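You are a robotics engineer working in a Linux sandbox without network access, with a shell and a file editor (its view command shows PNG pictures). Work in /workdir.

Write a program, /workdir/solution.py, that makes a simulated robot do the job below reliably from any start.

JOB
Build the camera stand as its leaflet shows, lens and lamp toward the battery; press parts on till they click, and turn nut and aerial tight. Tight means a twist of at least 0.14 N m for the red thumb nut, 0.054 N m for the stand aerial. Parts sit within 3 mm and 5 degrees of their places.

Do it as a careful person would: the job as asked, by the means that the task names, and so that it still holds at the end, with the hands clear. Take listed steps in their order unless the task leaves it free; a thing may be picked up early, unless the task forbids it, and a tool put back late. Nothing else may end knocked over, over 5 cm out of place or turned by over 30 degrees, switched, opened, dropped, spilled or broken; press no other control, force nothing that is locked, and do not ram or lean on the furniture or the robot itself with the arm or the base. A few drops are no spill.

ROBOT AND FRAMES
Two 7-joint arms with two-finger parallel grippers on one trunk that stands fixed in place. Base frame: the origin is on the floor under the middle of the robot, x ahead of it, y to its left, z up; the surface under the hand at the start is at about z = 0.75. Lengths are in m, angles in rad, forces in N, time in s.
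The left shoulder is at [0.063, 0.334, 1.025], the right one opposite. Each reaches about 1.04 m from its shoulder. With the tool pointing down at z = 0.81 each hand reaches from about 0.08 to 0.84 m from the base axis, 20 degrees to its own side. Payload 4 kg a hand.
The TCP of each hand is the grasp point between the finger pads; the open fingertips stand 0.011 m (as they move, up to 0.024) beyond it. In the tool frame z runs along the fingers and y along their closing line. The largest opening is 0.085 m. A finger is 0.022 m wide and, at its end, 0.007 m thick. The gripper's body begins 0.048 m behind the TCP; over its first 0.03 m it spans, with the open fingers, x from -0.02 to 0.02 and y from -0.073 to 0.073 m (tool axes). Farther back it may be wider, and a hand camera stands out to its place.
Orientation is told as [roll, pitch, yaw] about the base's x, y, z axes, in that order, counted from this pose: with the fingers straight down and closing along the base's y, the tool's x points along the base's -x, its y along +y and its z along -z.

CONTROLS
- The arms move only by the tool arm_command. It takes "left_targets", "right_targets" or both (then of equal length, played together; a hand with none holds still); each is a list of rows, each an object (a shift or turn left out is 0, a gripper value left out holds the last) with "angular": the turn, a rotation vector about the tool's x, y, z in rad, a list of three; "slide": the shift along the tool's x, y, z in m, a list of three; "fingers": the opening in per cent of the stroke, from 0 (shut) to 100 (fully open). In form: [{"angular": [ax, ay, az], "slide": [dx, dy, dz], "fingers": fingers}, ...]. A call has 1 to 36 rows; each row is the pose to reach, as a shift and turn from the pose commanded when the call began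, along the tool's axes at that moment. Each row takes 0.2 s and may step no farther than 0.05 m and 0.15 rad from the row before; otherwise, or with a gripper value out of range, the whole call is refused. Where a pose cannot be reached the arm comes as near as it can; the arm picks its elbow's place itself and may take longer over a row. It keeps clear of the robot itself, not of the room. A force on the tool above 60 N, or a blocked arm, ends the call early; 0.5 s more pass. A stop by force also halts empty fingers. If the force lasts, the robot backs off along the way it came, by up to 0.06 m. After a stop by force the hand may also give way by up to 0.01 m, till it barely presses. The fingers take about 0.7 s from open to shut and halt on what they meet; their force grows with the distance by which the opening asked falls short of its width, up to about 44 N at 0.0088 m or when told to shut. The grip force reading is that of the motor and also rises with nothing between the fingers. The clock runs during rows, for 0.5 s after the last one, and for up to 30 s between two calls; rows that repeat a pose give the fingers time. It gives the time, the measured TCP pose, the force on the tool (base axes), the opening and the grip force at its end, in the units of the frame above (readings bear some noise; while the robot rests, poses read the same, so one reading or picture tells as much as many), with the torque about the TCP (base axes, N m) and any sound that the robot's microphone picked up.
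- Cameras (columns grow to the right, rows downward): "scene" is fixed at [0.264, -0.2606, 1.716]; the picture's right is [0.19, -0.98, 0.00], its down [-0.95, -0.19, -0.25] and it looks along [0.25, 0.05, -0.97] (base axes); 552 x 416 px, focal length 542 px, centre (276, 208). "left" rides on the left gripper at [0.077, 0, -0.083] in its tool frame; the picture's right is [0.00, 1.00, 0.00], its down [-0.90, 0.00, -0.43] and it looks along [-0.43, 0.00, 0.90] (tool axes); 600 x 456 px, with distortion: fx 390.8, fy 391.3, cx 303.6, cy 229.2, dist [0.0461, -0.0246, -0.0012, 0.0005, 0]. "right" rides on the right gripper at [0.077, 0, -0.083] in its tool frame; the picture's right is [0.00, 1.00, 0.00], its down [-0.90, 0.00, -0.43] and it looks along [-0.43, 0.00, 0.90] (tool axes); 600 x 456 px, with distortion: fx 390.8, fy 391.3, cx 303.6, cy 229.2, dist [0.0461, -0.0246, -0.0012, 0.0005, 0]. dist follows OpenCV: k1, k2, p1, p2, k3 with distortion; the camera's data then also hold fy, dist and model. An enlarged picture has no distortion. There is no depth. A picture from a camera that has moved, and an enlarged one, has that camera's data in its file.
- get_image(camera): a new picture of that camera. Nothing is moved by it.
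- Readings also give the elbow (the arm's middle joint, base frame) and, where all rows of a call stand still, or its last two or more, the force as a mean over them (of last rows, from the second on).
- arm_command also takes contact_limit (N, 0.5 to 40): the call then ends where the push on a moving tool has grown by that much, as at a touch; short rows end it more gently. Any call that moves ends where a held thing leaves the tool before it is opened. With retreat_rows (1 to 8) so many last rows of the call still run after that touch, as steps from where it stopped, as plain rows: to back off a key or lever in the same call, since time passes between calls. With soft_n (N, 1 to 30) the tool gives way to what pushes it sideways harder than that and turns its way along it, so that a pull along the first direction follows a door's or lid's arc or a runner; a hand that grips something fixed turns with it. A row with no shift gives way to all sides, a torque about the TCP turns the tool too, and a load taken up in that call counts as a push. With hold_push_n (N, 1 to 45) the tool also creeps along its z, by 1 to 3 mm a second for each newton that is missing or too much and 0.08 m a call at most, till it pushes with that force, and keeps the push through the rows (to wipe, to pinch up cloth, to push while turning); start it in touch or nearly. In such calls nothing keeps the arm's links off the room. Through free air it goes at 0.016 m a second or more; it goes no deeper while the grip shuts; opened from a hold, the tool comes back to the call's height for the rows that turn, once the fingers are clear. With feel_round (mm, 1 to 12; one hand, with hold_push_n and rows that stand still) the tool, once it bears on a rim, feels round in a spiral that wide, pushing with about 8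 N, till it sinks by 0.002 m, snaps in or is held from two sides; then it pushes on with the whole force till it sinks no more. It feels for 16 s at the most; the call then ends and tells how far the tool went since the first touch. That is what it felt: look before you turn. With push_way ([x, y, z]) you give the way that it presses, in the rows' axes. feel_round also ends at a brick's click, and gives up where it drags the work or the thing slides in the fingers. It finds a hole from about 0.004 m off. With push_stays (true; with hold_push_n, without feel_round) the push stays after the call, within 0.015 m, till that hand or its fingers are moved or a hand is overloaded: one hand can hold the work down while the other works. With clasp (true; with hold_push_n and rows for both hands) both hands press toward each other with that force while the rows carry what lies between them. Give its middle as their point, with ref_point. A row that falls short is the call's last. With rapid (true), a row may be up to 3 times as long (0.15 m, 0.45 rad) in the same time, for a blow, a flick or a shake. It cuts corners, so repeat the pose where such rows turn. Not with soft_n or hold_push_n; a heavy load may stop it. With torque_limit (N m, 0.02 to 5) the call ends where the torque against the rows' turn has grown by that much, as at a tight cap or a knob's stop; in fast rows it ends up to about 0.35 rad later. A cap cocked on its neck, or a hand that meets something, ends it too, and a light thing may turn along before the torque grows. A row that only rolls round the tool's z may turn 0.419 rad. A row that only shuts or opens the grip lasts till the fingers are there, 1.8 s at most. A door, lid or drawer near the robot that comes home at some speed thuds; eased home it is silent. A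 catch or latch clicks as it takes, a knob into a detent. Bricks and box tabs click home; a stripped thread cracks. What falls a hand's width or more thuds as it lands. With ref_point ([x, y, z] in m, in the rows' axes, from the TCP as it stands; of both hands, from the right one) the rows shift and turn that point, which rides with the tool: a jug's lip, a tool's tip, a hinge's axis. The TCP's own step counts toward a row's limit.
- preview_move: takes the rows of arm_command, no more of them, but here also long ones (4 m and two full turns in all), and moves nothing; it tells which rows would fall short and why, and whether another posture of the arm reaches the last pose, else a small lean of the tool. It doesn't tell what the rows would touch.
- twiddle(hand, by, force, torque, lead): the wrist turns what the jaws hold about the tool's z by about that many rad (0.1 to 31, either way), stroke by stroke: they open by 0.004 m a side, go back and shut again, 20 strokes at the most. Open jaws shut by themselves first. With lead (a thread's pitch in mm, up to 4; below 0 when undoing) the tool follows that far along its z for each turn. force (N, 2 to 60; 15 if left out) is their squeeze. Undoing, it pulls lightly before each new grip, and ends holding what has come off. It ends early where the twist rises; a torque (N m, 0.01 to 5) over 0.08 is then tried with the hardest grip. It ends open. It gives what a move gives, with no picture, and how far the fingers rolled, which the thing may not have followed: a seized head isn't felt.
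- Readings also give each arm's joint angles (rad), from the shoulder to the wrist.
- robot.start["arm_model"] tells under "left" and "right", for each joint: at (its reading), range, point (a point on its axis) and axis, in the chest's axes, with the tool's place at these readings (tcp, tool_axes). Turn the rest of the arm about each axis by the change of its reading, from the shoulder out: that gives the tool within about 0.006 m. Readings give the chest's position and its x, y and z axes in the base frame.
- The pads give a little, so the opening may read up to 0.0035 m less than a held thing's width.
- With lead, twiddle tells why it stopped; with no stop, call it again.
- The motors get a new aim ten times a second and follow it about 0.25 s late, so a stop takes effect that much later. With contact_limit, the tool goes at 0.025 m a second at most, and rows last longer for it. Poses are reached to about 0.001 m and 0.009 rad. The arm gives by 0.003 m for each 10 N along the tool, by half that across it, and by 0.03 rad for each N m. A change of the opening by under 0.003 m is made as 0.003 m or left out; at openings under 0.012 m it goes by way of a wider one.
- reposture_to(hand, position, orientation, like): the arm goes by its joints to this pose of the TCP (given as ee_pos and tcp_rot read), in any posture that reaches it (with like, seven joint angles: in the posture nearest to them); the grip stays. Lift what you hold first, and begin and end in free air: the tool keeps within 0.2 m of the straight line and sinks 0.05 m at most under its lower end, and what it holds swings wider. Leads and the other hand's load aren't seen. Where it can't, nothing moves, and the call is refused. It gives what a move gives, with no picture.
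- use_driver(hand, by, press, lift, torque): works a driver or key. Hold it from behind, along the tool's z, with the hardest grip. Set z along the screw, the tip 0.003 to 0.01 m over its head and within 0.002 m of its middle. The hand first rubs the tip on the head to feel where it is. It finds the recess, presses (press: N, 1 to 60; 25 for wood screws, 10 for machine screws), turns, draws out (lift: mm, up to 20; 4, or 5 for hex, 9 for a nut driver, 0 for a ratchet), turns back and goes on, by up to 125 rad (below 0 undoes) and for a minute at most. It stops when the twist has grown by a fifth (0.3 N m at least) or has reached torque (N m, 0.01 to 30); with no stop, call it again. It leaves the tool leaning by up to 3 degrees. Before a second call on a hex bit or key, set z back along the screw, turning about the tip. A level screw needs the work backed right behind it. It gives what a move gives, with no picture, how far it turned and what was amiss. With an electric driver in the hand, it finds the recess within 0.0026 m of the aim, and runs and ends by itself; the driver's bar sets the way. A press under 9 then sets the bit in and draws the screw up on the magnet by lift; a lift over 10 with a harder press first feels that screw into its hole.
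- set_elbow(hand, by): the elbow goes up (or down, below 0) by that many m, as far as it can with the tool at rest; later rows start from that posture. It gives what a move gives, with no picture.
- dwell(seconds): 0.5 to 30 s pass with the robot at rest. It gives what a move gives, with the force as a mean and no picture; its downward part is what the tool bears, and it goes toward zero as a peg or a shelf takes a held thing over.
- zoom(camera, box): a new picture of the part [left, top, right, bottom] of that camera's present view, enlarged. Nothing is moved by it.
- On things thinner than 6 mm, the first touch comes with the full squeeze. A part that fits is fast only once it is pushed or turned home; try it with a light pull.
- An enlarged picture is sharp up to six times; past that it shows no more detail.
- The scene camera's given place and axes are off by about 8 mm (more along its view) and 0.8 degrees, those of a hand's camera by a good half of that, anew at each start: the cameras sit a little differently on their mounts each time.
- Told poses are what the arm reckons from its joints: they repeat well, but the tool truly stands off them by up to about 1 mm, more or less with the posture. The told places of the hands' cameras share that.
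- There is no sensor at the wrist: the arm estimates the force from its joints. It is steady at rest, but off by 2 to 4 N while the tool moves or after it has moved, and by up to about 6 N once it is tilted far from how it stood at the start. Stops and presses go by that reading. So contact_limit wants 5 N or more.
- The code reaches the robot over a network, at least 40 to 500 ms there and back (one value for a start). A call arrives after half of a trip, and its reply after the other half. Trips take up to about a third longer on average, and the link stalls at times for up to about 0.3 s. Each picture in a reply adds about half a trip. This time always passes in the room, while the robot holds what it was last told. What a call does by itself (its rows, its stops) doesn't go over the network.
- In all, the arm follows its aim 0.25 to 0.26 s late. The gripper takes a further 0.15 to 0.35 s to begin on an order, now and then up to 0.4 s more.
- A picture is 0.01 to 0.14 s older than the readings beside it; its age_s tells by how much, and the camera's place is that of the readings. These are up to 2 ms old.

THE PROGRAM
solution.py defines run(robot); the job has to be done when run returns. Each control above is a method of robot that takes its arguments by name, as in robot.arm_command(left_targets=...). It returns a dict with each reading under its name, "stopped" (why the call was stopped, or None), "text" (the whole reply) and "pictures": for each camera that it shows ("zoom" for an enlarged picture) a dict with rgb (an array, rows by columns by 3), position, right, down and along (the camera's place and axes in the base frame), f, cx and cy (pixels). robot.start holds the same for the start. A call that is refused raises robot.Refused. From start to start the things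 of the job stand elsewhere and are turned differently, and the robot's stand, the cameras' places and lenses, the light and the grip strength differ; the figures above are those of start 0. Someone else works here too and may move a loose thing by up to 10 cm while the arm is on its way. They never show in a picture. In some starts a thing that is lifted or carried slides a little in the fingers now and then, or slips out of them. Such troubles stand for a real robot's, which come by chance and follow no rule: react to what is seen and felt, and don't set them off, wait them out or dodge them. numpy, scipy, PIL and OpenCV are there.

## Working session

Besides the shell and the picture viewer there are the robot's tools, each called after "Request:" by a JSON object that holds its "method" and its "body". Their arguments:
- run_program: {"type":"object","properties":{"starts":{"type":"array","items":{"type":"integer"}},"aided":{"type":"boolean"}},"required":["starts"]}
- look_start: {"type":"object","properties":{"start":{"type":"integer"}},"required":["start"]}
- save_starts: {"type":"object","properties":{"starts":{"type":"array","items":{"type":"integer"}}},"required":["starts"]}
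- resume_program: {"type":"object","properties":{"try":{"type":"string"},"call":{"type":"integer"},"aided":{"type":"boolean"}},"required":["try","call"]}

Start 0 reads:
t: 0.0
left_ee_pos: [0.3755, 0.0283, 1.0312]
left_tcp_rot: [0.002, -0.002, 0.0]
left_ft_force: [0.0, 0.0, 0.0]
left_torque: [0.0, 0.0, 0.0]
left_gripper_width: 0.0853
left_finger_force: 0.1
left_joint angles: [0.7, 0.325, -0.084, 1.515, 0.03, 1.302, 2.353]
left_elbow: [0.166, 0.248, 1.424]
right_ee_pos: [0.4271, -0.5247, 1.0671]
right_tcp_rot: [0.0, 0.0, 0.0]
right_ft_force: [0.0, 0.0, 0.0]
right_torque: [0.0, 0.0, 0.0]
right_gripper_width: 0.0853
right_finger_force: 0.1
right_joint angles: [-0.009, 0.279, 0.649, 1.51, -0.171, 1.41, -2.475]
right_elbow: [0.1802, -0.3381, 1.428]
chest position: [0.0001, 0.0001, 1.0251]
chest axes: [[1.0, -0.0002, 0.0], [0.0002, 1.0, 0.0], [0.0, 0.0, 1.0]]
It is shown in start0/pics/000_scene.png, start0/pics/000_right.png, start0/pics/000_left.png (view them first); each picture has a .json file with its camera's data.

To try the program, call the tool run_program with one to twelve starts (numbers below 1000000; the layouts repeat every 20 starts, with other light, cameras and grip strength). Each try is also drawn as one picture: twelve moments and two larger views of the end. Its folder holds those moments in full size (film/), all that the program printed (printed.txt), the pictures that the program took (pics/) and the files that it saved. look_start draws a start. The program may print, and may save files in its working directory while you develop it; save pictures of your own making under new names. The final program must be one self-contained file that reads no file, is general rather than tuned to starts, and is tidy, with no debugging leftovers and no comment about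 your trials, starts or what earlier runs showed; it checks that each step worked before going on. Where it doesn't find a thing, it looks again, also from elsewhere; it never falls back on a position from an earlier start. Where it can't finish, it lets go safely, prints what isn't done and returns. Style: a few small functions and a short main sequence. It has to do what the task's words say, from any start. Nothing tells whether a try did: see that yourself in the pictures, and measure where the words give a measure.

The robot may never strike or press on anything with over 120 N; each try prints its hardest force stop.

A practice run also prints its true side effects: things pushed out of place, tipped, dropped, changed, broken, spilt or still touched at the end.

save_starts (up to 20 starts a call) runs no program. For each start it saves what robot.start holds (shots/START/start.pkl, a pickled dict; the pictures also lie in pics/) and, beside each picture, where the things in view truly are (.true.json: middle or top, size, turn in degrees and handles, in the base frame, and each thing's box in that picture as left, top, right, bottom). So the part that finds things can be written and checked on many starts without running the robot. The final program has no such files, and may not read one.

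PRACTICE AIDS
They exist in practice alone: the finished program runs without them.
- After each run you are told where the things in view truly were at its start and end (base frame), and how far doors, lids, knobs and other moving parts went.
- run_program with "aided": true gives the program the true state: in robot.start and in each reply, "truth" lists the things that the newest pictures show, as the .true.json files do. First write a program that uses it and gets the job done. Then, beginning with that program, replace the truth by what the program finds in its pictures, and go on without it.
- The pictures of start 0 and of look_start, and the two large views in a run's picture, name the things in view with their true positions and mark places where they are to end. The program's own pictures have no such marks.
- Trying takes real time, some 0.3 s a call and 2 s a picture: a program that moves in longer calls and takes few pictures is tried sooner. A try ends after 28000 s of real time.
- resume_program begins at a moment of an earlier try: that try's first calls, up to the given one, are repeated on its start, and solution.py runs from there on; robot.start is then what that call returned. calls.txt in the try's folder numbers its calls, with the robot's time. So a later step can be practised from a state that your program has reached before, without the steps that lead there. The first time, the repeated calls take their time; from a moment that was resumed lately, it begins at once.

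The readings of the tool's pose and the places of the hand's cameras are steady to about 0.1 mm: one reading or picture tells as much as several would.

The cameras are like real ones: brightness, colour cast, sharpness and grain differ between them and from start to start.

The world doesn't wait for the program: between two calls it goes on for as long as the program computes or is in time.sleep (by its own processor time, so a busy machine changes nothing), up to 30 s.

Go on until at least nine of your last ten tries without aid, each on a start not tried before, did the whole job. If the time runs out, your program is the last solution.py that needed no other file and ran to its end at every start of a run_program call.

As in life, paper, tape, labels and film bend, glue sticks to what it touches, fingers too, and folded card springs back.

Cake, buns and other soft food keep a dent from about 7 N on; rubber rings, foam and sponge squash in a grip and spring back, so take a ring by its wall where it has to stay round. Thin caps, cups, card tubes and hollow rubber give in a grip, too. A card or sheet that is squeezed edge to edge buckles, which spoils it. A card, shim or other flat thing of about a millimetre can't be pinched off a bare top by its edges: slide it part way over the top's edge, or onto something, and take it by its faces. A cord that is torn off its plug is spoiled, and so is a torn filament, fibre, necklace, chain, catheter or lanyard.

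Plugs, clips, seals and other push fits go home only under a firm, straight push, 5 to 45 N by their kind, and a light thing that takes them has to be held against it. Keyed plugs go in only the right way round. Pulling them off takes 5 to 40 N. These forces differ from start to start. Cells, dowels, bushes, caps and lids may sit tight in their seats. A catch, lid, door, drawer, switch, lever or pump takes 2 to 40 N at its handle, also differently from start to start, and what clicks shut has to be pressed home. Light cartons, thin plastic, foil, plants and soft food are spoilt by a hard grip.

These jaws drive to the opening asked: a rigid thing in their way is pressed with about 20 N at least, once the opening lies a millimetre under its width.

```bash
cd /workdir; ls -laR . | head -50; cat start0/pics/*.json; nproc; free -g; python3 -V; pip list 2>/dev/null
```

```text
.:
total 16
drwxr-xr-x  4 agent agent 4096 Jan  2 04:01 .
drwxr-xr-x 22 root  root  4096 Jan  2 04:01 ..
drwxr-xr-x  2 agent agent 4096 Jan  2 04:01 pics
drwxr-xr-x  3 agent agent 4096 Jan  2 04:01 start0

./pics:
total 8
drwxr-xr-x 2 agent agent 4096 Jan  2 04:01 .
drwxr-xr-x 4 agent agent 4096 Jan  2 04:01 ..

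./start0:
total 12
drwxr-xr-x 3 agent agent 4096 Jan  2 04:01 .
drwxr-xr-x 4 agent agent 4096 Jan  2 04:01 ..
drwxr-xr-x 2 agent agent 4096 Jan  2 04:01 pics

./start0/pics:
total 1028
drwxr-xr-x 2 agent agent   4096 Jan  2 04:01 .
drwxr-xr-x 3 agent agent   4096 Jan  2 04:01 ..
-rw-r--r-- 1 agent agent    272 Jan  1  1970 000_left.json
-rw-r--r-- 1 agent agent 344912 Jan  1  1970 000_left.png
-rw-r--r-- 1 agent agent    275 Jan  1  1970 000_right.json
-rw-r--r-- 1 agent agent 280267 Jan  1  1970 000_right.png
-rw-r--r-- 1 agent agent    197 Jan  1  1970 000_scene.json
-rw-r--r-- 1 agent agent 399754 Jan  1  1970 000_scene.png
{"position": [0.2989, 0.0279, 1.1139], "right": [-0.0024, 1.0, 0.0007], "down": [0.902, 0.0018, 0.4317], "along": [0.4317, 0.0016, -0.902], "f": 390.8, "cx": 303.6, "cy": 229.2, "fy": 391.3, "dist": [0.0461, -0.0246, -0.0012, 0.0005, 0], "model": "radial", "age_s": 0.041}{"position": [0.3496, -0.5254, 1.1507], "right": [-0.0011, 1.0, 0.0003], "down": [0.9028, 0.0009, 0.4301], "along": [0.4301, 0.0007, -0.9028], "f": 390.8, "cx": 303.6, "cy": 229.2, "fy": 391.3, "dist": [0.0461, -0.0246, -0.0012, 0.0005, 0], "model": "radial", "age_s": 0.034}{"position": [0.264, -0.2606, 1.716], "right": [0.1915, -0.9815, 0.0], "down": [-0.9503, -0.1854, -0.2502], "along": [0.2456, 0.0479, -0.9682], "f": 542.1, "cx": 276.0, "cy": 208.0, "age_s": 0.035}2
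               total        used        free      shared  buff/cache   available
Mem:               3           0           3           0           0           3
Swap:              0           0           0
Python 3.13.15
```

View /workdir/start0/pics/000_scene.png

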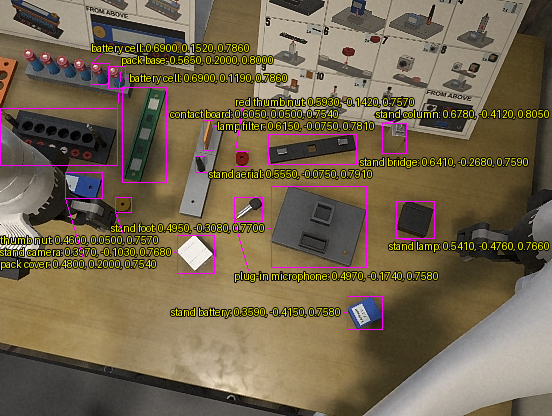

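View /workdir/start0/pics/000_right.png

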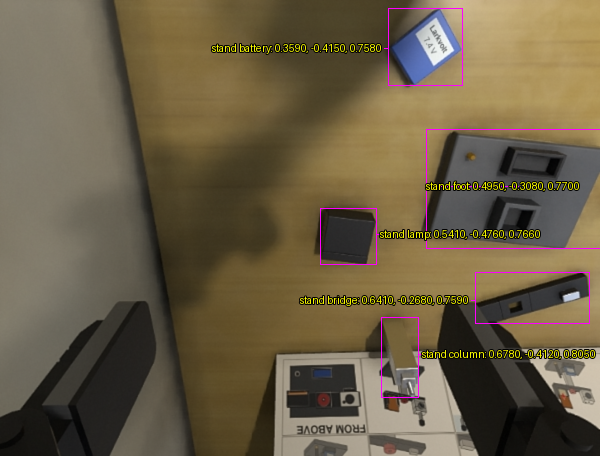

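View /workdir/start0/pics/000_left.png

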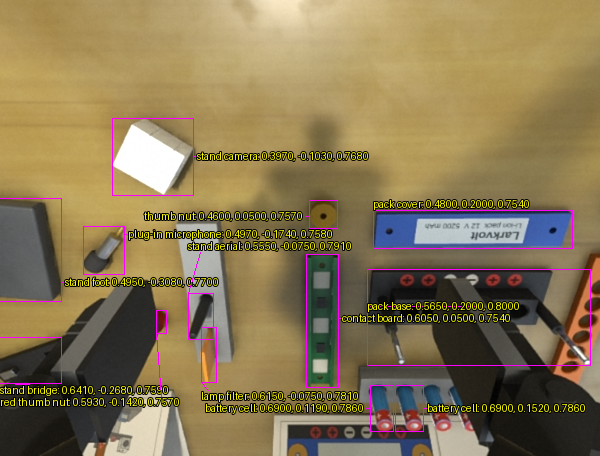

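Request:
{"method": "save_starts", "body": {"starts": [0,1,2,3,4,5,6,7,8,9]}}

```text
shots/0: start.pkl, pics/000_scene.true.json, pics/000_right.true.json, pics/000_left.true.json
shots/1: start.pkl, pics/000_scene.true.json, pics/000_right.true.json, pics/000_left.true.json
shots/2: start.pkl, pics/000_scene.true.json, pics/000_right.true.json, pics/000_left.true.json
shots/3: start.pkl, pics/000_scene.true.json, pics/000_right.true.json, pics/000_left.true.json
shots/4: start.pkl, pics/000_scene.true.json, pics/000_right.true.json, pics/000_left.true.json
shots/5: start.pkl, pics/000_scene.true.json, pics/000_right.true.json, pics/000_left.true.json
shots/6: start.pkl, pics/000_scene.true.json, pics/000_right.true.json, pics/000_left.true.json
shots/7: start.pkl, pics/000_scene.true.json, pics/000_right.true.json, pics/000_left.true.json
shots/8: start.pkl, pics/000_scene.true.json, pics/000_right.true.json, pics/000_left.true.json
shots/9: start.pkl, pics/000_scene.true.json, pics/000_right.true.json, pics/000_left.true.json
```

Request:
{"method": "look_start", "body": {"start": 1}}

```text
t: 0.0
left_ee_pos: [0.5122, 0.4773, 1.035]
left_tcp_rot: [0.0, 0.0, 0.0]
left_ft_force: [0.0, 0.0, 0.0]
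left_torque: [0.0, 0.0, 0.0]
left_gripper_width: 0.0852
left_finger_force: 0.0
left_joint angles: [0.319, 0.565, 1.103, 1.398, -0.501, 1.477, -2.379]
left_elbow: [0.282, 0.266, 1.377]
right_ee_pos: [0.4452, -0.4296, 1.0847]
right_tcp_rot: [-0.002, -0.002, 0.0]
right_ft_force: [0.0, 0.0, 0.0]
right_torque: [0.0, 0.0, 0.0]
right_gripper_width: 0.0852
right_finger_force: 0.2
right_joint angles: [0.641, 0.365, 1.285, 1.529, -0.351, 1.508, -2.494]
right_elbow: [0.191, -0.2449, 1.416]
chest position: [0.0001, 0.0002, 1.0249]
chest axes: [[1.0, -0.0002, 0.0], [0.0002, 1.0, 0.0], [0.0, 0.0, 1.0]]
pictures: runs/002_start1/pics/000_scene.png, runs/002_start1/pics/000_right.png, runs/002_start1/pics/000_left.png
```

Request:
{"method": "save_starts", "body": {"starts": [10,11,12,13,14,15,16,17,18,19]}}

```text
shots/10: start.pkl, pics/000_scene.true.json, pics/000_right.true.json, pics/000_left.true.json
shots/11: start.pkl, pics/000_scene.true.json, pics/000_right.true.json, pics/000_left.true.json
shots/12: start.pkl, pics/000_scene.true.json, pics/000_right.true.json, pics/000_left.true.json
shots/13: start.pkl, pics/000_scene.true.json, pics/000_right.true.json, pics/000_left.true.json
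shots/14: start.pkl, pics/000_scene.true.json, pics/000_right.true.json, pics/000_left.true.json
shots/15: start.pkl, pics/000_scene.true.json, pics/000_right.true.json, pics/000_left.true.json
shots/16: start.pkl, pics/000_scene.true.json, pics/000_right.true.json, pics/000_left.true.json
shots/17: start.pkl, pics/000_scene.true.json, pics/000_right.true.json, pics/000_left.true.json
shots/18: start.pkl, pics/000_scene.true.json, pics/000_right.true.json, pics/000_left.true.json
shots/19: start.pkl, pics/000_scene.true.json, pics/000_right.true.json, pics/000_left.true.json
```

```bash
cd /workdir; ls -R shots/0 runs; cat shots/0/pics/000_scene.true.json; python3 -c "
import pickle
d=pickle.load(open('shots/0/start.pkl','rb'))
for k,v in d.items():
    if k=='pictures':
        for c,p in v.items(): print(c,{a:(b.shape if a=='rgb' else b) for a,b in p.items()})
    else: print(k,repr(v))
"; python3 -c "
import numpy,scipy,cv2,PIL;print(numpy.__version__,scipy.__version__,cv2.__version__,PIL.__version__)"; python3 -c "import matplotlib"; python3 -c "import mujoco"; which gcc g++
```

```text
runs:
002_start1

runs/002_start1:
pics

runs/002_start1/pics:
000_left.json
000_left.png
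000_right.json
000_right.png
000_scene.json
000_scene.png

shots/0:
pics
start.pkl

shots/0/pics:
000_left.json
000_left.png
000_left.true.json
000_right.json
000_right.png
000_right.true.json
000_scene.json
000_scene.png
000_scene.true.json
{"time_s": 0.0, "things": [{"name": "stand foot", "centre": [0.495, -0.308, 0.77], "size": [0.15, 0.11, 0.04], "yaw": -96.0, "tilt": 0, "foot_top_z": [0.75, 0.79], "box": [271, 186, 366, 267]}, {"name": "stand bridge", "centre": [0.641, -0.268, 0.759], "size": [0.164, 0.03, 0.019], "yaw": -68.0, "tilt": 0, "foot_top_z": [0.75, 0.769], "box": [268, 134, 356, 164]}, {"name": "lamp filter", "centre": [0.615, -0.075, 0.781], "size": [0.042, 0.004, 0.054], "yaw": 0.0, "tilt": 0, "foot_top_z": [0.754, 0.808], "box": [203, 120, 213, 150]}, {"name": "stand battery", "centre": [0.359, -0.415, 0.758], "size": [0.04, 0.016, 0.048], "yaw": -142.0, "tilt": 90, "foot_top_z": [0.75, 0.766], "box": [347, 296, 382, 329]}, {"name": "stand aerial", "centre": [0.555, -0.075, 0.791], "size": [0.013, 0.013, 0.075], "yaw": -90.0, "tilt": 0, "foot_top_z": [0.754, 0.829], "box": [195, 156, 205, 172]}, {"name": "stand column", "centre": [0.678, -0.412, 0.805], "size": [0.024, 0.024, 0.11], "yaw": -85.0, "tilt": 0, "foot_top_z": [0.75, 0.86], "box": [382, 123, 406, 153]}, {"name": "red thumb nut", "centre": [0.593, -0.142, 0.757], "size": [0.027, 0.027, 0.014], "yaw": -15.0, "tilt": 0, "foot_top_z": [0.75, 0.764], "box": [235, 151, 249, 166]}, {"name": "stand camera", "centre": [0.397, -0.103, 0.768], "size": [0.042, 0.037, 0.048], "yaw": -34.0, "tilt": 90, "foot_top_z": [0.75, 0.787], "box": [177, 235, 214, 273]}, {"name": "stand lamp", "centre": [0.541, -0.476, 0.766], "size": [0.05, 0.032, 0.052], "yaw": -97.0, "tilt": 90, "foot_top_z": [0.75, 0.782], "box":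 [396, 201, 434, 238]}, {"name": "plug-in microphone", "centre": [0.497, -0.174, 0.758], "size": [0.021, 0.021, 0.06], "yaw": -171.0, "tilt": 82, "foot_top_z": [0.743, 0.774], "box": [234, 197, 262, 221]}, {"name": "thumb nut", "centre": [0.46, 0.05, 0.757], "size": [0.027, 0.027, 0.014], "yaw": -90.0, "tilt": 0, "foot_top_z": [0.75, 0.764], "box": [115, 197, 131, 212]}, {"name": "pack cover", "centre": [0.48, 0.2, 0.754], "size": [0.192, 0.038, 0.008], "yaw": -90.0, "tilt": 0, "foot_top_z": [0.75, 0.758], "box": [65, 172, 102, 198]}, {"name": "contact board", "centre": [0.605, 0.05, 0.754], "size": [0.188, 0.034, 0.008], "yaw": 0.0, "tilt": 0, "foot_top_z": [0.75, 0.758], "box": [122, 87, 166, 182]}, {"name": "pack base", "centre": [0.565, 0.2, 0.8], "size": [0.192, 0.072, 0.101], "yaw": -90.0, "tilt": 0, "foot_top_z": [0.75, 0.851], "box": [0, 108, 117, 165]}, {"name": "battery cell", "centre": [0.69, 0.119, 0.786], "size": [0.018, 0.018, 0.065], "yaw": -90.0, "tilt": 0, "foot_top_z": [0.754, 0.819], "box": [108, 66, 125, 88]}, {"name": "battery cell", "centre": [0.69, 0.152, 0.786], "size": [0.018, 0.018, 0.065], "yaw": -90.0, "tilt": 0, "foot_top_z": [0.754, 0.819], "box": [91, 63, 109, 84]}]}stopped None
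text 't: 0.0\nleft_ee_pos: [0.3755, 0.0283, 1.0312]\nleft_tcp_rot: [0.002, -0.002, 0.0]\nleft_ft_force: [0.0, 0.0, 0.0]\nleft_torque: [0.0, 0.0, 0.0]\nleft_gripper_width: 0.0853\nleft_finger_force: 0.1\nleft_joint angles: [0.7, 0.325, -0.084, 1.515, 0.03, 1.302, 2.353]\nleft_elbow: [0.166, 0.248, 1.424]\nright_ee_pos: [0.4271, -0.5247, 1.0671]\nright_tcp_rot: [0.0, 0.0, 0.0]\nright_ft_force: [0.0, 0.0, 0.0]\nright_torque: [0.0, 0.0, 0.0]\nright_gripper_width: 0.0853\nright_finger_force: 0.1\nright_joint angles: [-0.009, 0.279, 0.649, 1.51, -0.171, 1.41, -2.475]\nright_elbow: [0.1802, -0.3381, 1.428]\nchest position: [0.0001, 0.0001, 1.0251]\nchest axes: [[1.0, -0.0002, 0.0], [0.0002, 1.0, 0.0], [0.0, 0.0, 1.0]]'
t 0.0
left_ee_pos [0.3755, 0.0283, 1.0312]
left_tcp_rot [0.002, -0.002, 0.0]
left_ft_force [0.0, 0.0, 0.0]
left_torque [0.0, 0.0, 0.0]
left_gripper_width 0.0853
left_finger_force 0.1
left_joint angles [0.7, 0.325, -0.084, 1.515, 0.03, 1.302, 2.353]
left_elbow [0.166, 0.248, 1.424]
right_ee_pos [0.4271, -0.5247, 1.0671]
right_tcp_rot [0.0, 0.0, 0.0]
right_ft_force [0.0, 0.0, 0.0]
right_torque [0.0, 0.0, 0.0]
right_gripper_width 0.0853
right_finger_force 0.1
right_joint angles [-0.009, 0.279, 0.649, 1.51, -0.171, 1.41, -2.475]
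right_elbow [0.1802, -0.3381, 1.428]
chest position [0.0001, 0.0001, 1.0251]
chest axes [[1.0, -0.0002, 0.0], [0.0002, 1.0, 0.0], [0.0, 0.0, 1.0]]
scene {'position': array([ 0.264 , -0.2606,  1.716 ]), 'right': array([ 0.1915, -0.9815,  0.    ]), 'down': array([-0.9503, -0.1854, -0.2502]), 'along': array([ 0.2456,  0.0479, -0.9682]), 'f': 542.1, 'cx': 276.0, 'cy': 208.0, 'age_s': 0.035, 'rgb': (416, 552, 3)}
right {'position': array([ 0.3496, -0.5254,  1.1507]), 'right': array([-1.1e-03,  1.0e+00,  3.0e-04]), 'down': array([9.028e-01, 9.000e-04, 4.301e-01]), 'along': array([ 4.301e-01,  7.000e-04, -9.028e-01]), 'f': 390.8, 'cx': 303.6, 'cy': 229.2, 'fy': 391.3, 'dist': array([ 0.0461, -0.0246, -0.0012,  0.0005,  0.    ]), 'model': 'radial', 'age_s': 0.034, 'rgb': (456, 600, 3)}
left {'position': array([0.2989, 0.0279, 1.1139]), 'right': array([-2.4e-03,  1.0e+00,  7.0e-04]), 'down': array([0.902 , 0.0018, 0.4317]), 'along': array([ 0.4317,  0.0016, -0.902 ]), 'f': 390.8, 'cx': 303.6, 'cy': 229.2, 'fy': 391.3, 'dist': array([ 0.0461, -0.0246, -0.0012,  0.0005,  0.    ]), 'model': 'radial', 'age_s': 0.041, 'rgb': (456, 600, 3)}
arm_model {'left': {'at': [0.7004, 0.3255, -0.08447, 1.51442, 0.02967, 1.30289, 2.35235], 'range': [[-3.05433, 3.05433], [-2.19911, 2.19911], [-3.05433, 3.05433], [0.03491, 2.53073], [-3.05433, 3.05433], [-2.04204, 2.04204], [-3.05433, 3.05433]], 'point': [[0.06, 0.33, -0.1284], [0.0635, 0.3341, 0.0], [0.119, 0.2956, 0.1993], [0.166, 0.2477, 0.3988], [0.3033, 0.1008, 0.3439], [0.3752, 0.0282, 0.3158], [0.3753, 0.0283, 0.1484]], 'axis': [[0.0, 0.0, -1.0], [0.6445, 0.7646, 0.0], [0.2445, -0.2061, 0.9475], [0.7033, 0.7104, -0.027], [0.6802, -0.6835, -0.2646], [0.7091, 0.7051, 0.0016], [0.0012, 0.0011, -1.0]], 'slides': [False, False, False, False, False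, False, False], 'tcp': [0.3754, 0.0284, 0.0063], 'tool_axes': [[-1.0, -0.001, -0.0012], [-0.001, 1.0, 0.0011], [0.0012, 0.0011, -1.0]]}, 'right': {'at': [-0.0089, 0.27978, 0.65014, 1.50954, -0.17034, 1.4104, -2.47418], 'range': [[-3.05433, 3.05433], [-2.19911, 2.19911], [-3.05433, 3.05433], [0.03491, 2.53073], [-3.05433, 3.05433], [-2.04204, 2.04204], [-3.05433, 3.05433]], 'point': [[0.06, -0.33, -0.1284], [0.06, -0.3354, 0.0], [0.118, -0.3423, 0.2022], [0.1798, -0.3378, 0.4033], [0.3451, -0.4601, 0.3688], [0.4273, -0.5247, 0.3518], [0.4274, -0.5244, 0.1843]], 'axis': [[0.0, 0.0, 1.0], [0.009, 1.0, 0.0], [-0.2761, 0.0025, -0.9611], [0.5889, 0.7908, -0.1671], [-0.7751, 0.6111, 0.1606], [0.6192, 0.7853, 0.0002], [0.0005, -0.0006, 1.0]], 'slides': [False, False, False, False, False, False, False], 'tcp': [0.4273, -0.5243, 0.0423], 'tool_axes': [[-1.0, 0.0003, 0.0005], [0.0003, 1.0, 0.0006], [-0.0005, 0.0006, -1.0]]}}
2.3.5 1.16.1 4.12.0 12.3.0Traceback (most recent call last):
  File "<string>", line 1, in <module>
    import matplotlib
ModuleNotFoundError: No module named 'matplotlib'
which: no gcc in (/usr/local/sbin:/usr/local/bin:/usr/sbin:/usr/bin:/sbin:/bin)
which: no g++ in (/usr/local/sbin:/usr/local/bin:/usr/sbin:/usr/bin:/sbin:/bin)
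```

```bash
cd /workdir; mkdir -p tmp; python3 -c "
import pickle,numpy as np
from PIL import Image
for g in range(0,20,6):
    ims=[pickle.load(open(f'shots/{i}/start.pkl','rb'))['pictures']['scene']['rgb'] for i in range(g,min(g+6,20))]
    while len(ims)<6: ims.append(np.zeros_like(ims[0]))
    Image.fromarray(np.vstack([np.hstack(ims[:3]),np.hstack(ims[3:])])).save(f'tmp/scenes{g}.png')
"
python3 - <<'E'
import json,pickle
for i in range(20):
    d=pickle.load(open(f'/workdir/shots/{i}/start.pkl','rb'))
    print('==',i,d['left_ee_pos'],d['right_ee_pos'],d['chest position'],d['pictures']['scene']['position'],d['pictures']['scene']['along'])
    th={}
    for c in ['scene','left','right']:
        for t in json.load(open(f'/workdir/shots/{i}/pics/000_{c}.true.json'))['things']:
            th[(t['name'],tuple(t['centre']))]=t
    for k in sorted(th):
        t=th[k]
        if t['name'].startswith(('stand','lamp','red','plug')): print('  ',t['name'],t['centre'],t['size'],t['yaw'],t['tilt'],t['foot_top_z'])
    print('   others',sorted(set(k[0] for k in th if not k[0].startswith(('stand','lamp','red','plug')))))
E
```

```text
== 0 [0.3755, 0.0283, 1.0312] [0.4271, -0.5247, 1.0671] [0.0001, 0.0001, 1.0251] [ 0.264  -0.2606  1.716 ] [ 0.2456  0.0479 -0.9682]
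   lamp filter [0.615, -0.075, 0.781] [0.042, 0.004, 0.054] 0.0 0 [0.754, 0.808]
   plug-in microphone [0.497, -0.174, 0.758] [0.021, 0.021, 0.06] -171.0 82 [0.743, 0.774]
   red thumb nut [0.593, -0.142, 0.757] [0.027, 0.027, 0.014] -15.0 0 [0.75, 0.764]
   stand aerial [0.555, -0.075, 0.791] [0.013, 0.013, 0.075] -90.0 0 [0.754, 0.829]
   stand battery [0.359, -0.415, 0.758] [0.04, 0.016, 0.048] -142.0 90 [0.75, 0.766]
   stand bridge [0.641, -0.268, 0.759] [0.164, 0.03, 0.019] -68.0 0 [0.75, 0.769]
   stand camera [0.397, -0.103, 0.768] [0.042, 0.037, 0.048] -34.0 90 [0.75, 0.787]
   stand column [0.678, -0.412, 0.805] [0.024, 0.024, 0.11] -85.0 0 [0.75, 0.86]
   stand foot [0.495, -0.308, 0.77] [0.15, 0.11, 0.04] -96.0 0 [0.75, 0.79]
   stand lamp [0.541, -0.476, 0.766] [0.05, 0.032, 0.052] -97.0 90 [0.75, 0.782]
   others ['battery cell', 'contact board', 'pack base', 'pack cover', 'thumb nut']
== 1 [0.5122, 0.4773, 1.035] [0.4452, -0.4296, 1.0847] [0.0001, 0.0002, 1.0249] [0.1763 0.9067 1.1063] [ 0.3596 -0.9186 -0.1638]
   lamp filter [0.615, -0.075, 0.781] [0.042, 0.004, 0.054] 0.0 0 [0.754, 0.808]
   plug-in microphone [0.597, -0.021, 0.758] [0.021, 0.021, 0.06] -56.0 82 [0.743, 0.774]
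   red thumb nut [0.611, -0.169, 0.757] [0.027, 0.027, 0.014] -53.0 0 [0.75, 0.764]
   stand aerial [0.555, -0.075, 0.791] [0.013, 0.013, 0.075] -90.0 0 [0.754, 0.829]
   stand battery [0.442, -0.411, 0.758] [0.04, 0.016, 0.048] 55.0 90 [0.75, 0.766]
   stand bridge [0.559, -0.273, 0.759] [0.164, 0.03, 0.019] -156.0 0 [0.75, 0.769]
   stand camera [0.29, -0.143, 0.768] [0.042, 0.037, 0.048] 98.0 90 [0.75, 0.787]
   stand column [0.52, -0.36, 0.805] [0.024, 0.024, 0.11] -88.0 0 [0.75, 0.86]
   stand foot [0.585, -0.55, 0.77] [0.15, 0.11, 0.04] 84.0 0 [0.75, 0.79]
   stand lamp [0.401, -0.152, 0.766] [0.05, 0.032, 0.052] -8.0 90 [0.75, 0.782]
   others ['battery cell', 'cell spacer', 'pack base', 'pack cover']
== 2 [0.375, -0.0307, 1.0073] [0.4818, -0.5781, 0.9966] [0.0, 0.0001, 1.0249] [ 0.3493 -0.3024  1.7321] [ 0.1663 -0.0342 -0.9855]
   lamp filter [0.615, -0.175, 0.781] [0.042, 0.004, 0.054] 0.0 0 [0.754, 0.808]
   plug-in microphone [0.436, -0.466, 0.758] [0.021, 0.021, 0.06] -39.0 82 [0.743, 0.774]
   red thumb nut [0.466, -0.246, 0.757] [0.027, 0.027, 0.014] -1.0 0 [0.75, 0.764]
   stand aerial [0.555, -0.175, 0.791] [0.013, 0.013, 0.075] -90.0 0 [0.754, 0.829]
   stand battery [0.335, -0.441, 0.758] [0.04, 0.016, 0.048] 37.0 90 [0.75, 0.766]
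   stand bridge [0.581, -0.569, 0.759] [0.164, 0.03, 0.019] -88.0 0 [0.75, 0.769]
   stand camera [0.688, -0.122, 0.768] [0.042, 0.037, 0.048] 46.0 90 [0.75, 0.787]
   stand column [0.712, -0.488, 0.805] [0.024, 0.024, 0.11] -74.0 0 [0.75, 0.86]
   stand foot [0.616, -0.393, 0.77] [0.15, 0.11, 0.04] -177.0 0 [0.75, 0.79]
   stand lamp [0.346, -0.266, 0.766] [0.05, 0.032, 0.052] -85.0 90 [0.75, 0.782]
   others ['battery cell', 'contact board', 'pack base', 'pack cover', 'thumb nut']
== 3 [0.451, 0.0904, 1.0286] [0.4676, -0.437, 1.0225] [-0.0001, -0.0, 1.0247] [ 0.3389 -0.0256  1.7419] [ 0.1908 -0.2144 -0.9579]
   lamp filter [0.615, -0.025, 0.781] [0.042, 0.004, 0.054] 0.0 0 [0.754, 0.808]
   plug-in microphone [0.511, -0.058, 0.758] [0.021, 0.021, 0.06] -141.0 82 [0.743, 0.774]
   red thumb nut [0.667, -0.227, 0.757] [0.027, 0.027, 0.014] -116.0 0 [0.75, 0.764]
   stand aerial [0.555, -0.025, 0.791] [0.013, 0.013, 0.075] -90.0 0 [0.754, 0.829]
   stand battery [0.676, -0.294, 0.758] [0.04, 0.016, 0.048] 97.0 90 [0.75, 0.766]
   stand bridge [0.644, -0.442, 0.759] [0.164, 0.03, 0.019] -178.0 0 [0.75, 0.769]
   stand camera [0.345, -0.231, 0.768] [0.042, 0.037, 0.048] -73.0 90 [0.75, 0.787]
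   stand column [0.585, -0.33, 0.805] [0.024, 0.024, 0.11] -60.0 0 [0.75, 0.86]
   stand foot [0.483, -0.228, 0.77] [0.15, 0.11, 0.04] -88.0 0 [0.75, 0.79]
   stand lamp [0.597, -0.197, 0.766] [0.05, 0.032, 0.052] 76.0 90 [0.75, 0.782]
   others ['battery cell', 'contact board', 'pack base', 'pack cover', 'thumb nut']
== 4 [0.3741, 0.0337, 1.0538] [0.4991, -0.5184, 1.0252] [0.0, -0.0001, 1.0249] [0.273  0.5099 1.7203] [ 0.283  -0.6014 -0.7471]
   lamp filter [0.615, -0.075, 0.781] [0.042, 0.004, 0.054] 0.0 0 [0.754, 0.808]
   plug-in microphone [0.42, -0.199, 0.758] [0.021, 0.021, 0.06] -166.0 82 [0.743, 0.774]
   red thumb nut [0.565, -0.144, 0.757] [0.027, 0.027, 0.014] 38.0 0 [0.75, 0.764]
   stand aerial [0.555, -0.075, 0.791] [0.013, 0.013, 0.075] -90.0 0 [0.754, 0.829]
   stand battery [0.396, -0.33, 0.758] [0.04, 0.016, 0.048] -75.0 90 [0.75, 0.766]
   stand bridge [0.505, -0.48, 0.759] [0.164, 0.03, 0.019] -66.0 0 [0.75, 0.769]
   stand camera [0.375, -0.058, 0.768] [0.042, 0.037, 0.048] -83.0 90 [0.75, 0.787]
   stand column [0.62, -0.478, 0.805] [0.024, 0.024, 0.11] -81.0 0 [0.75, 0.86]
   stand foot [0.542, -0.271, 0.77] [0.15, 0.11, 0.04] -79.0 0 [0.75, 0.79]
   stand lamp [0.7, -0.394, 0.766] [0.05, 0.032, 0.052] 30.0 90 [0.75, 0.782]
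   others ['battery cell', 'contact board', 'pack base', 'pack cover', 'thumb nut']
== 5 [0.5416, -0.0438, 1.0646] [0.362, -0.4761, 1.0832] [0.0002, -0.0001, 1.0248] [ 0.2462 -0.1194  1.6788] [ 0.3389 -0.1596 -0.9272]
   lamp filter [0.615, -0.075, 0.781] [0.042, 0.004, 0.054] 0.0 0 [0.754, 0.808]
   plug-in microphone [0.66, -0.017, 0.759] [0.021, 0.021, 0.06] -44.0 82 [0.741, 0.777]
   red thumb nut [0.658, -0.336, 0.757] [0.027, 0.027, 0.014] 29.0 0 [0.75, 0.764]
   stand aerial [0.555, -0.075, 0.791] [0.013, 0.013, 0.075] -90.0 0 [0.754, 0.829]
   stand battery [0.483, -0.442, 0.758] [0.04, 0.016, 0.048] -30.0 90 [0.75, 0.766]
   stand bridge [0.565, -0.562, 0.759] [0.164, 0.03, 0.019] 4.0 0 [0.75, 0.769]
   stand camera [0.689, -0.183, 0.768] [0.042, 0.037, 0.048] -126.0 90 [0.75, 0.787]
   stand column [0.529, -0.379, 0.805] [0.024, 0.024, 0.11] -99.0 0 [0.75, 0.86]
   stand foot [0.525, -0.266, 0.77] [0.15, 0.11, 0.04] -85.0 0 [0.75, 0.79]
   stand lamp [0.392, -0.472, 0.766] [0.05, 0.032, 0.052] 25.0 90 [0.75, 0.782]
   others ['battery cell', 'contact board', 'pack base', 'thumb nut']
== 6 [0.3759, -0.0036, 1.0897] [0.3724, -0.4808, 1.0916] [0.0001, 0.0, 1.0249] [0.137  0.7871 1.1381] [ 0.3545 -0.9153 -0.191 ]
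   lamp filter [0.615, -0.075, 0.781] [0.042, 0.004, 0.054] 0.0 0 [0.754, 0.808]
   plug-in microphone [0.611, -0.352, 0.758] [0.021, 0.021, 0.06] -121.0 82 [0.743, 0.774]
   red thumb nut [0.639, -0.476, 0.757] [0.027, 0.027, 0.014] 131.0 0 [0.75, 0.764]
   stand aerial [0.555, -0.075, 0.791] [0.013, 0.013, 0.075] -90.0 0 [0.754, 0.829]
   stand battery [0.401, -0.275, 0.758] [0.04, 0.016, 0.048] -44.0 90 [0.75, 0.766]
   stand bridge [0.626, -0.149, 0.759] [0.164, 0.03, 0.019] 27.0 0 [0.75, 0.769]
   stand camera [0.308, -0.256, 0.768] [0.042, 0.037, 0.048] 173.0 90 [0.75, 0.787]
   stand column [0.55, -0.451, 0.805] [0.024, 0.024, 0.11] -94.0 0 [0.75, 0.86]
   stand foot [0.525, -0.29, 0.77] [0.15, 0.11, 0.04] -90.0 0 [0.75, 0.79]
   stand lamp [0.454, -0.41, 0.766] [0.05, 0.032, 0.052] 93.0 90 [0.75, 0.782]
   others ['contact board', 'pack base', 'pack cover', 'thumb nut']
== 7 [0.5423, 0.0365, 1.0824] [0.4394, -0.5339, 1.1003] [-0.0001, 0.0001, 1.0245] [0.424  0.5042 1.147 ] [ 0.1317 -0.9478 -0.2902]
   lamp filter [0.615, -0.075, 0.781] [0.042, 0.004, 0.054] 0.0 0 [0.754, 0.808]
   plug-in microphone [0.534, -0.201, 0.759] [0.021, 0.021, 0.06] -72.0 82 [0.74, 0.777]
   red thumb nut [0.568, -0.156, 0.757] [0.027, 0.027, 0.014] 118.0 0 [0.75, 0.764]
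   stand aerial [0.555, -0.075, 0.791] [0.013, 0.013, 0.075] -90.0 0 [0.754, 0.829]
   stand battery [0.389, -0.491, 0.758] [0.04, 0.016, 0.048] -93.0 90 [0.75, 0.766]
   stand bridge [0.393, -0.219, 0.759] [0.164, 0.03, 0.019] 116.0 0 [0.75, 0.769]
   stand camera [0.338, -0.406, 0.768] [0.042, 0.037, 0.048] -130.0 90 [0.75, 0.787]
   stand column [0.672, -0.358, 0.805] [0.024, 0.024, 0.11] -62.0 0 [0.75, 0.86]
   stand foot [0.537, -0.359, 0.77] [0.15, 0.11, 0.04] 96.0 0 [0.75, 0.79]
   stand lamp [0.66, -0.477, 0.766] [0.05, 0.032, 0.052] 27.0 90 [0.75, 0.782]
   others ['battery cell', 'contact board', 'pack base', 'thumb nut']
== 8 [0.3765, -0.0034, 1.041] [0.3345, -0.5133, 1.0551] [0.0001, 0.0, 1.0249] [ 0.2893 -0.2621  1.7751] [ 0.1438 -0.0348 -0.989 ]
   lamp filter [0.615, -0.125, 0.781] [0.042, 0.004, 0.054] 0.0 0 [0.754, 0.808]
   plug-in microphone [0.392, -0.227, 0.758] [0.021, 0.021, 0.06] 154.0 82 [0.743, 0.774]
   red thumb nut [0.575, -0.478, 0.757] [0.027, 0.027, 0.014] 16.0 0 [0.75, 0.764]
   stand aerial [0.555, -0.125, 0.791] [0.013, 0.013, 0.075] -90.0 0 [0.754, 0.829]
   stand battery [0.667, -0.42, 0.758] [0.04, 0.016, 0.048] -14.0 90 [0.75, 0.766]
   stand bridge [0.647, -0.073, 0.759] [0.164, 0.03, 0.019] -168.0 0 [0.75, 0.769]
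   stand camera [0.55, -0.286, 0.768] [0.042, 0.037, 0.048] 158.0 90 [0.75, 0.787]
   stand column [0.682, -0.331, 0.805] [0.024, 0.024, 0.11] -107.0 0 [0.75, 0.86]
   stand foot [0.366, -0.348, 0.77] [0.15, 0.11, 0.04] 114.0 0 [0.75, 0.79]
   stand lamp [0.498, -0.496, 0.766] [0.05, 0.032, 0.052] -174.0 90 [0.75, 0.782]
   others ['battery cell', 'contact board', 'pack base', 'pack cover', 'thumb nut']
== 9 [0.5167, 0.4569, 1.0431] [0.4531, -0.6297, 1.0004] [0.0001, -0.0, 1.0249] [0.1008 0.6699 1.496 ] [ 0.4269 -0.6922 -0.5819]
   lamp filter [0.615, -0.125, 0.781] [0.042, 0.004, 0.054] 0.0 0 [0.754, 0.808]
   plug-in microphone [0.661, -0.074, 0.758] [0.021, 0.021, 0.06] 121.0 82 [0.743, 0.774]
   red thumb nut [0.645, -0.382, 0.757] [0.027, 0.027, 0.014] 9.0 0 [0.75, 0.764]
   stand aerial [0.555, -0.125, 0.791] [0.013, 0.013, 0.075] -90.0 0 [0.754, 0.829]
   stand battery [0.426, -0.578, 0.758] [0.04, 0.016, 0.048] 171.0 90 [0.75, 0.766]
   stand bridge [0.556, -0.443, 0.759] [0.164, 0.03, 0.019] 169.0 0 [0.75, 0.769]
   stand camera [0.442, -0.075, 0.768] [0.042, 0.037, 0.048] 154.0 90 [0.75, 0.787]
   stand column [0.605, -0.506, 0.805] [0.024, 0.024, 0.11] -119.0 0 [0.75, 0.86]
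   stand foot [0.475, -0.292, 0.77] [0.15, 0.11, 0.04] 167.0 0 [0.75, 0.79]
   stand lamp [0.365, -0.437, 0.766] [0.05, 0.032, 0.052] -124.0 90 [0.75, 0.782]
   others ['battery cell', 'cell spacer', 'pack base', 'pack cover']
== 10 [0.3751, -0.0261, 0.9996] [0.4538, -0.5538, 1.0275] [-0.0, 0.0001, 1.0249] [ 0.2242 -0.147   1.6742] [ 0.3318 -0.1583 -0.93  ]
   lamp filter [0.615, -0.075, 0.781] [0.042, 0.004, 0.054] 0.0 0 [0.754, 0.808]
   plug-in microphone [0.703, -0.249, 0.758] [0.021, 0.021, 0.06] -17.0 82 [0.743, 0.774]
   red thumb nut [0.489, -0.421, 0.757] [0.027, 0.027, 0.014] 53.0 0 [0.75, 0.764]
   stand aerial [0.555, -0.075, 0.791] [0.013, 0.013, 0.075] -90.0 0 [0.754, 0.829]
   stand battery [0.493, -0.147, 0.758] [0.04, 0.016, 0.048] -92.0 90 [0.75, 0.766]
   stand bridge [0.634, -0.286, 0.759] [0.164, 0.03, 0.019] 100.0 0 [0.75, 0.769]
   stand camera [0.369, -0.001, 0.768] [0.042, 0.037, 0.048] -94.0 90 [0.75, 0.787]
   stand column [0.609, -0.411, 0.805] [0.024, 0.024, 0.11] -122.0 0 [0.75, 0.86]
   stand foot [0.53, -0.294, 0.77] [0.15, 0.11, 0.04] -87.0 0 [0.75, 0.79]
   stand lamp [0.694, -0.452, 0.766] [0.05, 0.032, 0.052] -25.0 90 [0.75, 0.782]
   others ['battery cell', 'contact board', 'pack base', 'pack cover', 'thumb nut']
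== 11 [0.3759, 0.017, 1.0247] [0.4535, -0.4531, 1.0749] [-0.0001, -0.0001, 1.0248] [0.1684 0.6445 1.5282] [ 0.3492 -0.7741 -0.5281]
   lamp filter [0.615, -0.075, 0.781] [0.042, 0.004, 0.054] 0.0 0 [0.754, 0.808]
   plug-in microphone [0.649, -0.212, 0.759] [0.021, 0.021, 0.06] 154.0 82 [0.744, 0.773]
   red thumb nut [0.687, -0.149, 0.757] [0.027, 0.027, 0.014] 65.0 0 [0.75, 0.764]
   stand aerial [0.555, -0.075, 0.791] [0.013, 0.013, 0.075] -90.0 0 [0.754, 0.829]
   stand battery [0.703, -0.42, 0.758] [0.04, 0.016, 0.048] -158.0 90 [0.75, 0.766]
   stand bridge [0.402, -0.28, 0.759] [0.164, 0.03, 0.019] -89.0 0 [0.75, 0.769]
   stand camera [0.5, -0.158, 0.768] [0.042, 0.037, 0.048] 128.0 90 [0.75, 0.787]
   stand column [0.618, -0.436, 0.805] [0.024, 0.024, 0.11] -88.0 0 [0.75, 0.86]
   stand foot [0.638, -0.3, 0.77] [0.15, 0.11, 0.04] 7.0 0 [0.75, 0.79]
   stand lamp [0.451, -0.465, 0.766] [0.05, 0.032, 0.052] 171.0 90 [0.75, 0.782]
   others ['battery cell', 'contact board', 'pack base', 'pack cover', 'thumb nut']
== 12 [0.5391, 0.067, 1.075] [0.5093, -0.3496, 1.0226] [-0.0001, -0.0001, 1.0248] [ 0.313  -0.0579  1.7323] [ 0.1921 -0.1196 -0.9741]
   lamp filter [0.615, -0.075, 0.781] [0.042, 0.004, 0.054] 0.0 0 [0.754, 0.808]
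   plug-in microphone [0.632, -0.31, 0.758] [0.021, 0.021, 0.06] -165.0 82 [0.743, 0.774]
   red thumb nut [0.37, -0.104, 0.757] [0.027, 0.027, 0.014] 103.0 0 [0.75, 0.764]
   stand aerial [0.555, -0.075, 0.791] [0.013, 0.013, 0.075] -90.0 0 [0.754, 0.829]
   stand battery [0.504, -0.471, 0.758] [0.04, 0.016, 0.048] 123.0 90 [0.75, 0.766]
   stand bridge [0.479, -0.56, 0.759] [0.164, 0.03, 0.019] 12.0 0 [0.75, 0.769]
   stand camera [0.402, 0.004, 0.768] [0.042, 0.037, 0.048] 6.0 90 [0.75, 0.787]
   stand column [0.61, -0.388, 0.805] [0.024, 0.024, 0.11] -79.0 0 [0.75, 0.86]
   stand foot [0.455, -0.263, 0.77] [0.15, 0.11, 0.04] -119.0 0 [0.75, 0.79]
   stand lamp [0.593, -0.159, 0.766] [0.05, 0.032, 0.052] 53.0 90 [0.75, 0.782]
   others ['battery cell', 'contact board', 'pack base', 'thumb nut']
== 13 [0.3752, 0.0283, 1.0147] [0.4094, -0.3577, 1.0802] [0.0, 0.0001, 1.0249] [ 0.2507 -0.0655  1.7557] [ 0.185  -0.167  -0.9684]
   lamp filter [0.615, -0.075, 0.781] [0.042, 0.004, 0.054] 0.0 0 [0.754, 0.808]
   plug-in microphone [0.428, -0.193, 0.759] [0.021, 0.021, 0.06] -28.0 82 [0.741, 0.777]
   red thumb nut [0.402, -0.309, 0.757] [0.027, 0.027, 0.014] 76.0 0 [0.75, 0.764]
   stand aerial [0.555, -0.075, 0.791] [0.013, 0.013, 0.075] -90.0 0 [0.754, 0.829]
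   stand battery [0.615, -0.389, 0.758] [0.04, 0.016, 0.048] -65.0 90 [0.75, 0.766]
   stand bridge [0.587, -0.24, 0.759] [0.164, 0.03, 0.019] -70.0 0 [0.75, 0.769]
   stand camera [0.69, -0.194, 0.768] [0.042, 0.037, 0.048] 38.0 90 [0.75, 0.787]
   stand column [0.499, -0.322, 0.805] [0.024, 0.024, 0.11] -81.0 0 [0.75, 0.86]
   stand foot [0.346, -0.044, 0.77] [0.15, 0.11, 0.04] -110.0 0 [0.75, 0.79]
   stand lamp [0.422, -0.488, 0.766] [0.05, 0.032, 0.052] -57.0 90 [0.75, 0.782]
   others ['battery cell', 'contact board', 'pack base', 'pack cover', 'thumb nut']
== 14 [0.3734, -0.0459, 1.0875] [0.4475, -0.4389, 1.0971] [-0.0001, -0.0001, 1.0246] [0.0879 0.7772 1.1777] [ 0.3543 -0.901  -0.2503]
   lamp filter [0.615, -0.075, 0.781] [0.042, 0.004, 0.054] 0.0 0 [0.754, 0.808]
   plug-in microphone [0.493, -0.123, 0.758] [0.021, 0.021, 0.06] -121.0 82 [0.743, 0.774]
   red thumb nut [0.362, -0.343, 0.757] [0.027, 0.027, 0.014] 162.0 0 [0.75, 0.764]
   stand aerial [0.555, -0.075, 0.791] [0.013, 0.013, 0.075] -90.0 0 [0.754, 0.829]
   stand battery [0.409, -0.053, 0.758] [0.04, 0.016, 0.048] 75.0 90 [0.75, 0.766]
   stand bridge [0.631, -0.347, 0.759] [0.164, 0.03, 0.019] -88.0 0 [0.75, 0.769]
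   stand camera [0.526, -0.439, 0.768] [0.042, 0.037, 0.048] 60.0 90 [0.75, 0.787]
   stand column [0.612, -0.473, 0.805] [0.024, 0.024, 0.11] -114.0 0 [0.75, 0.86]
   stand foot [0.521, -0.264, 0.77] [0.15, 0.11, 0.04] -73.0 0 [0.75, 0.79]
   stand lamp [0.517, -0.521, 0.766] [0.05, 0.032, 0.052] 12.0 90 [0.75, 0.782]
   others ['camera stand leaflet', 'contact board', 'pack base', 'pack cover', 'thumb nut']
== 15 [0.5433, -0.0086, 1.0783] [0.4087, -0.4755, 1.0841] [0.0001, 0.0001, 1.0249] [0.0258 0.1763 1.4491] [ 0.5597 -0.5188 -0.6462]
   lamp filter [0.615, -0.075, 0.781] [0.042, 0.004, 0.054] 0.0 0 [0.754, 0.808]
   plug-in microphone [0.431, -0.15, 0.758] [0.021, 0.021, 0.06] -87.0 82 [0.743, 0.774]
   red thumb nut [0.436, -0.252, 0.757] [0.027, 0.027, 0.014] 172.0 0 [0.75, 0.764]
   stand aerial [0.555, -0.075, 0.791] [0.013, 0.013, 0.075] -90.0 0 [0.754, 0.829]
   stand battery [0.62, -0.476, 0.758] [0.04, 0.016, 0.048] 179.0 90 [0.75, 0.766]
   stand bridge [0.635, -0.29, 0.759] [0.164, 0.03, 0.019] -90.0 0 [0.75, 0.769]
   stand camera [0.688, -0.081, 0.768] [0.042, 0.037, 0.048] 161.0 90 [0.75, 0.787]
   stand column [0.524, -0.488, 0.805] [0.024, 0.024, 0.11] -79.0 0 [0.75, 0.86]
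   stand foot [0.544, -0.291, 0.77] [0.15, 0.11, 0.04] -94.0 0 [0.75, 0.79]
   stand lamp [0.695, -0.342, 0.766] [0.05, 0.032, 0.052] 152.0 90 [0.75, 0.782]
   others ['battery cell', 'contact board', 'pack base', 'thumb nut']
== 16 [0.5425, 0.03, 1.0905] [0.4333, -0.5658, 1.1036] [-0.0003, 0.0002, 1.0248] [ 0.2097 -0.1967  1.728 ] [ 0.3476 -0.088  -0.9335]
   lamp filter [0.615, -0.075, 0.781] [0.042, 0.004, 0.054] 0.0 0 [0.754, 0.808]
   plug-in microphone [0.423, -0.166, 0.758] [0.021, 0.021, 0.06] -67.0 82 [0.743, 0.774]
   red thumb nut [0.543, -0.145, 0.757] [0.027, 0.027, 0.014] 151.0 0 [0.75, 0.764]
   stand aerial [0.555, -0.075, 0.791] [0.013, 0.013, 0.075] -90.0 0 [0.754, 0.829]
   stand battery [0.527, -0.312, 0.758] [0.04, 0.016, 0.048] -178.0 90 [0.75, 0.766]
   stand bridge [0.347, -0.143, 0.759] [0.164, 0.03, 0.019] -73.0 0 [0.75, 0.769]
   stand camera [0.622, -0.161, 0.768] [0.042, 0.037, 0.048] -12.0 90 [0.75, 0.787]
   stand column [0.705, -0.41, 0.805] [0.024, 0.024, 0.11] -73.0 0 [0.75, 0.86]
   stand foot [0.391, -0.453, 0.77] [0.15, 0.11, 0.04] 161.0 0 [0.75, 0.79]
   stand lamp [0.501, -0.219, 0.766] [0.05, 0.032, 0.052] -88.0 90 [0.75, 0.782]
   others ['battery cell', 'contact board', 'pack base', 'thumb nut']
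== 17 [0.5395, 0.0668, 1.0878] [0.4778, -0.4063, 1.0322] [0.0001, -0.0, 1.0248] [-0.0692  1.0604  1.6923] [ 0.3437 -0.7888 -0.5096]
   lamp filter [0.615, -0.075, 0.781] [0.042, 0.004, 0.054] 0.0 0 [0.754, 0.808]
   plug-in microphone [0.587, -0.144, 0.758] [0.021, 0.021, 0.06] -48.0 82 [0.743, 0.774]
   red thumb nut [0.641, -0.219, 0.757] [0.027, 0.027, 0.014] 64.0 0 [0.75, 0.764]
   stand aerial [0.555, -0.075, 0.791] [0.013, 0.013, 0.075] -90.0 0 [0.754, 0.829]
   stand battery [0.687, -0.347, 0.758] [0.04, 0.016, 0.048] -104.0 90 [0.75, 0.766]
   stand bridge [0.581, -0.317, 0.759] [0.164, 0.03, 0.019] -87.0 0 [0.75, 0.769]
   stand camera [0.379, -0.032, 0.768] [0.042, 0.037, 0.048] -20.0 90 [0.75, 0.787]
   stand column [0.588, -0.435, 0.805] [0.024, 0.024, 0.11] -87.0 0 [0.75, 0.86]
   stand foot [0.478, -0.266, 0.77] [0.15, 0.11, 0.04] -91.0 0 [0.75, 0.79]
   stand lamp [0.696, -0.126, 0.766] [0.05, 0.032, 0.052] 71.0 90 [0.75, 0.782]
   others ['battery cell', 'contact board', 'pack base', 'thumb nut']
== 18 [0.3759, 0.0176, 1.0287] [0.4867, -0.542, 1.0416] [-0.0001, -0.0001, 1.0246] [ 0.2856 -0.1931  1.743 ] [ 0.2354 -0.0515 -0.9705]
   lamp filter [0.615, -0.075, 0.781] [0.042, 0.004, 0.054] 0.0 0 [0.754, 0.808]
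   plug-in microphone [0.543, -0.018, 0.758] [0.021, 0.021, 0.06] -69.0 82 [0.743, 0.774]
   red thumb nut [0.576, -0.212, 0.757] [0.027, 0.027, 0.014] 19.0 0 [0.75, 0.764]
   stand aerial [0.555, -0.075, 0.791] [0.013, 0.013, 0.075] -90.0 0 [0.754, 0.829]
   stand battery [0.625, -0.412, 0.758] [0.04, 0.016, 0.048] 77.0 90 [0.75, 0.766]
   stand bridge [0.497, -0.519, 0.759] [0.164, 0.03, 0.019] -1.0 0 [0.75, 0.769]
   stand camera [0.397, -0.142, 0.768] [0.042, 0.037, 0.048] -104.0 90 [0.75, 0.787]
   stand column [0.561, -0.337, 0.805] [0.024, 0.024, 0.11] -56.0 0 [0.75, 0.86]
   stand foot [0.431, -0.33, 0.77] [0.15, 0.11, 0.04] -112.0 0 [0.75, 0.79]
   stand lamp [0.662, -0.502, 0.766] [0.05, 0.032, 0.052] 32.0 90 [0.75, 0.782]
   others ['battery cell', 'contact board', 'pack base', 'pack cover', 'thumb nut']
== 19 [0.375, 0.0338, 1.0339] [0.4923, -0.3502, 1.0832] [0.0001, -0.0001, 1.0249] [-0.2936  1.396   1.9718] [ 0.3634 -0.7751 -0.5169]
   lamp filter [0.615, -0.075, 0.781] [0.042, 0.004, 0.054] 0.0 0 [0.754, 0.808]
   plug-in microphone [0.349, -0.066, 0.758] [0.021, 0.021, 0.06] 148.0 82 [0.743, 0.774]
   red thumb nut [0.631, -0.01, 0.757] [0.027, 0.027, 0.014] -151.0 0 [0.75, 0.764]
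   stand aerial [0.555, -0.075, 0.791] [0.013, 0.013, 0.075] -90.0 0 [0.754, 0.829]
   stand battery [0.389, -0.096, 0.758] [0.04, 0.016, 0.048] -167.0 90 [0.75, 0.766]
   stand bridge [0.659, -0.18, 0.759] [0.164, 0.03, 0.019] -114.0 0 [0.75, 0.769]
   stand camera [0.539, -0.392, 0.768] [0.042, 0.037, 0.048] -86.0 90 [0.75, 0.787]
   stand column [0.513, -0.467, 0.805] [0.024, 0.024, 0.11] -128.0 0 [0.75, 0.86]
   stand foot [0.43, -0.251, 0.77] [0.15, 0.11, 0.04] 24.0 0 [0.75, 0.79]
   stand lamp [0.674, -0.317, 0.766] [0.05, 0.032, 0.052] -87.0 90 [0.75, 0.782]
   others ['battery cell', 'contact board', 'pack base', 'pack cover', 'thumb nut']
```

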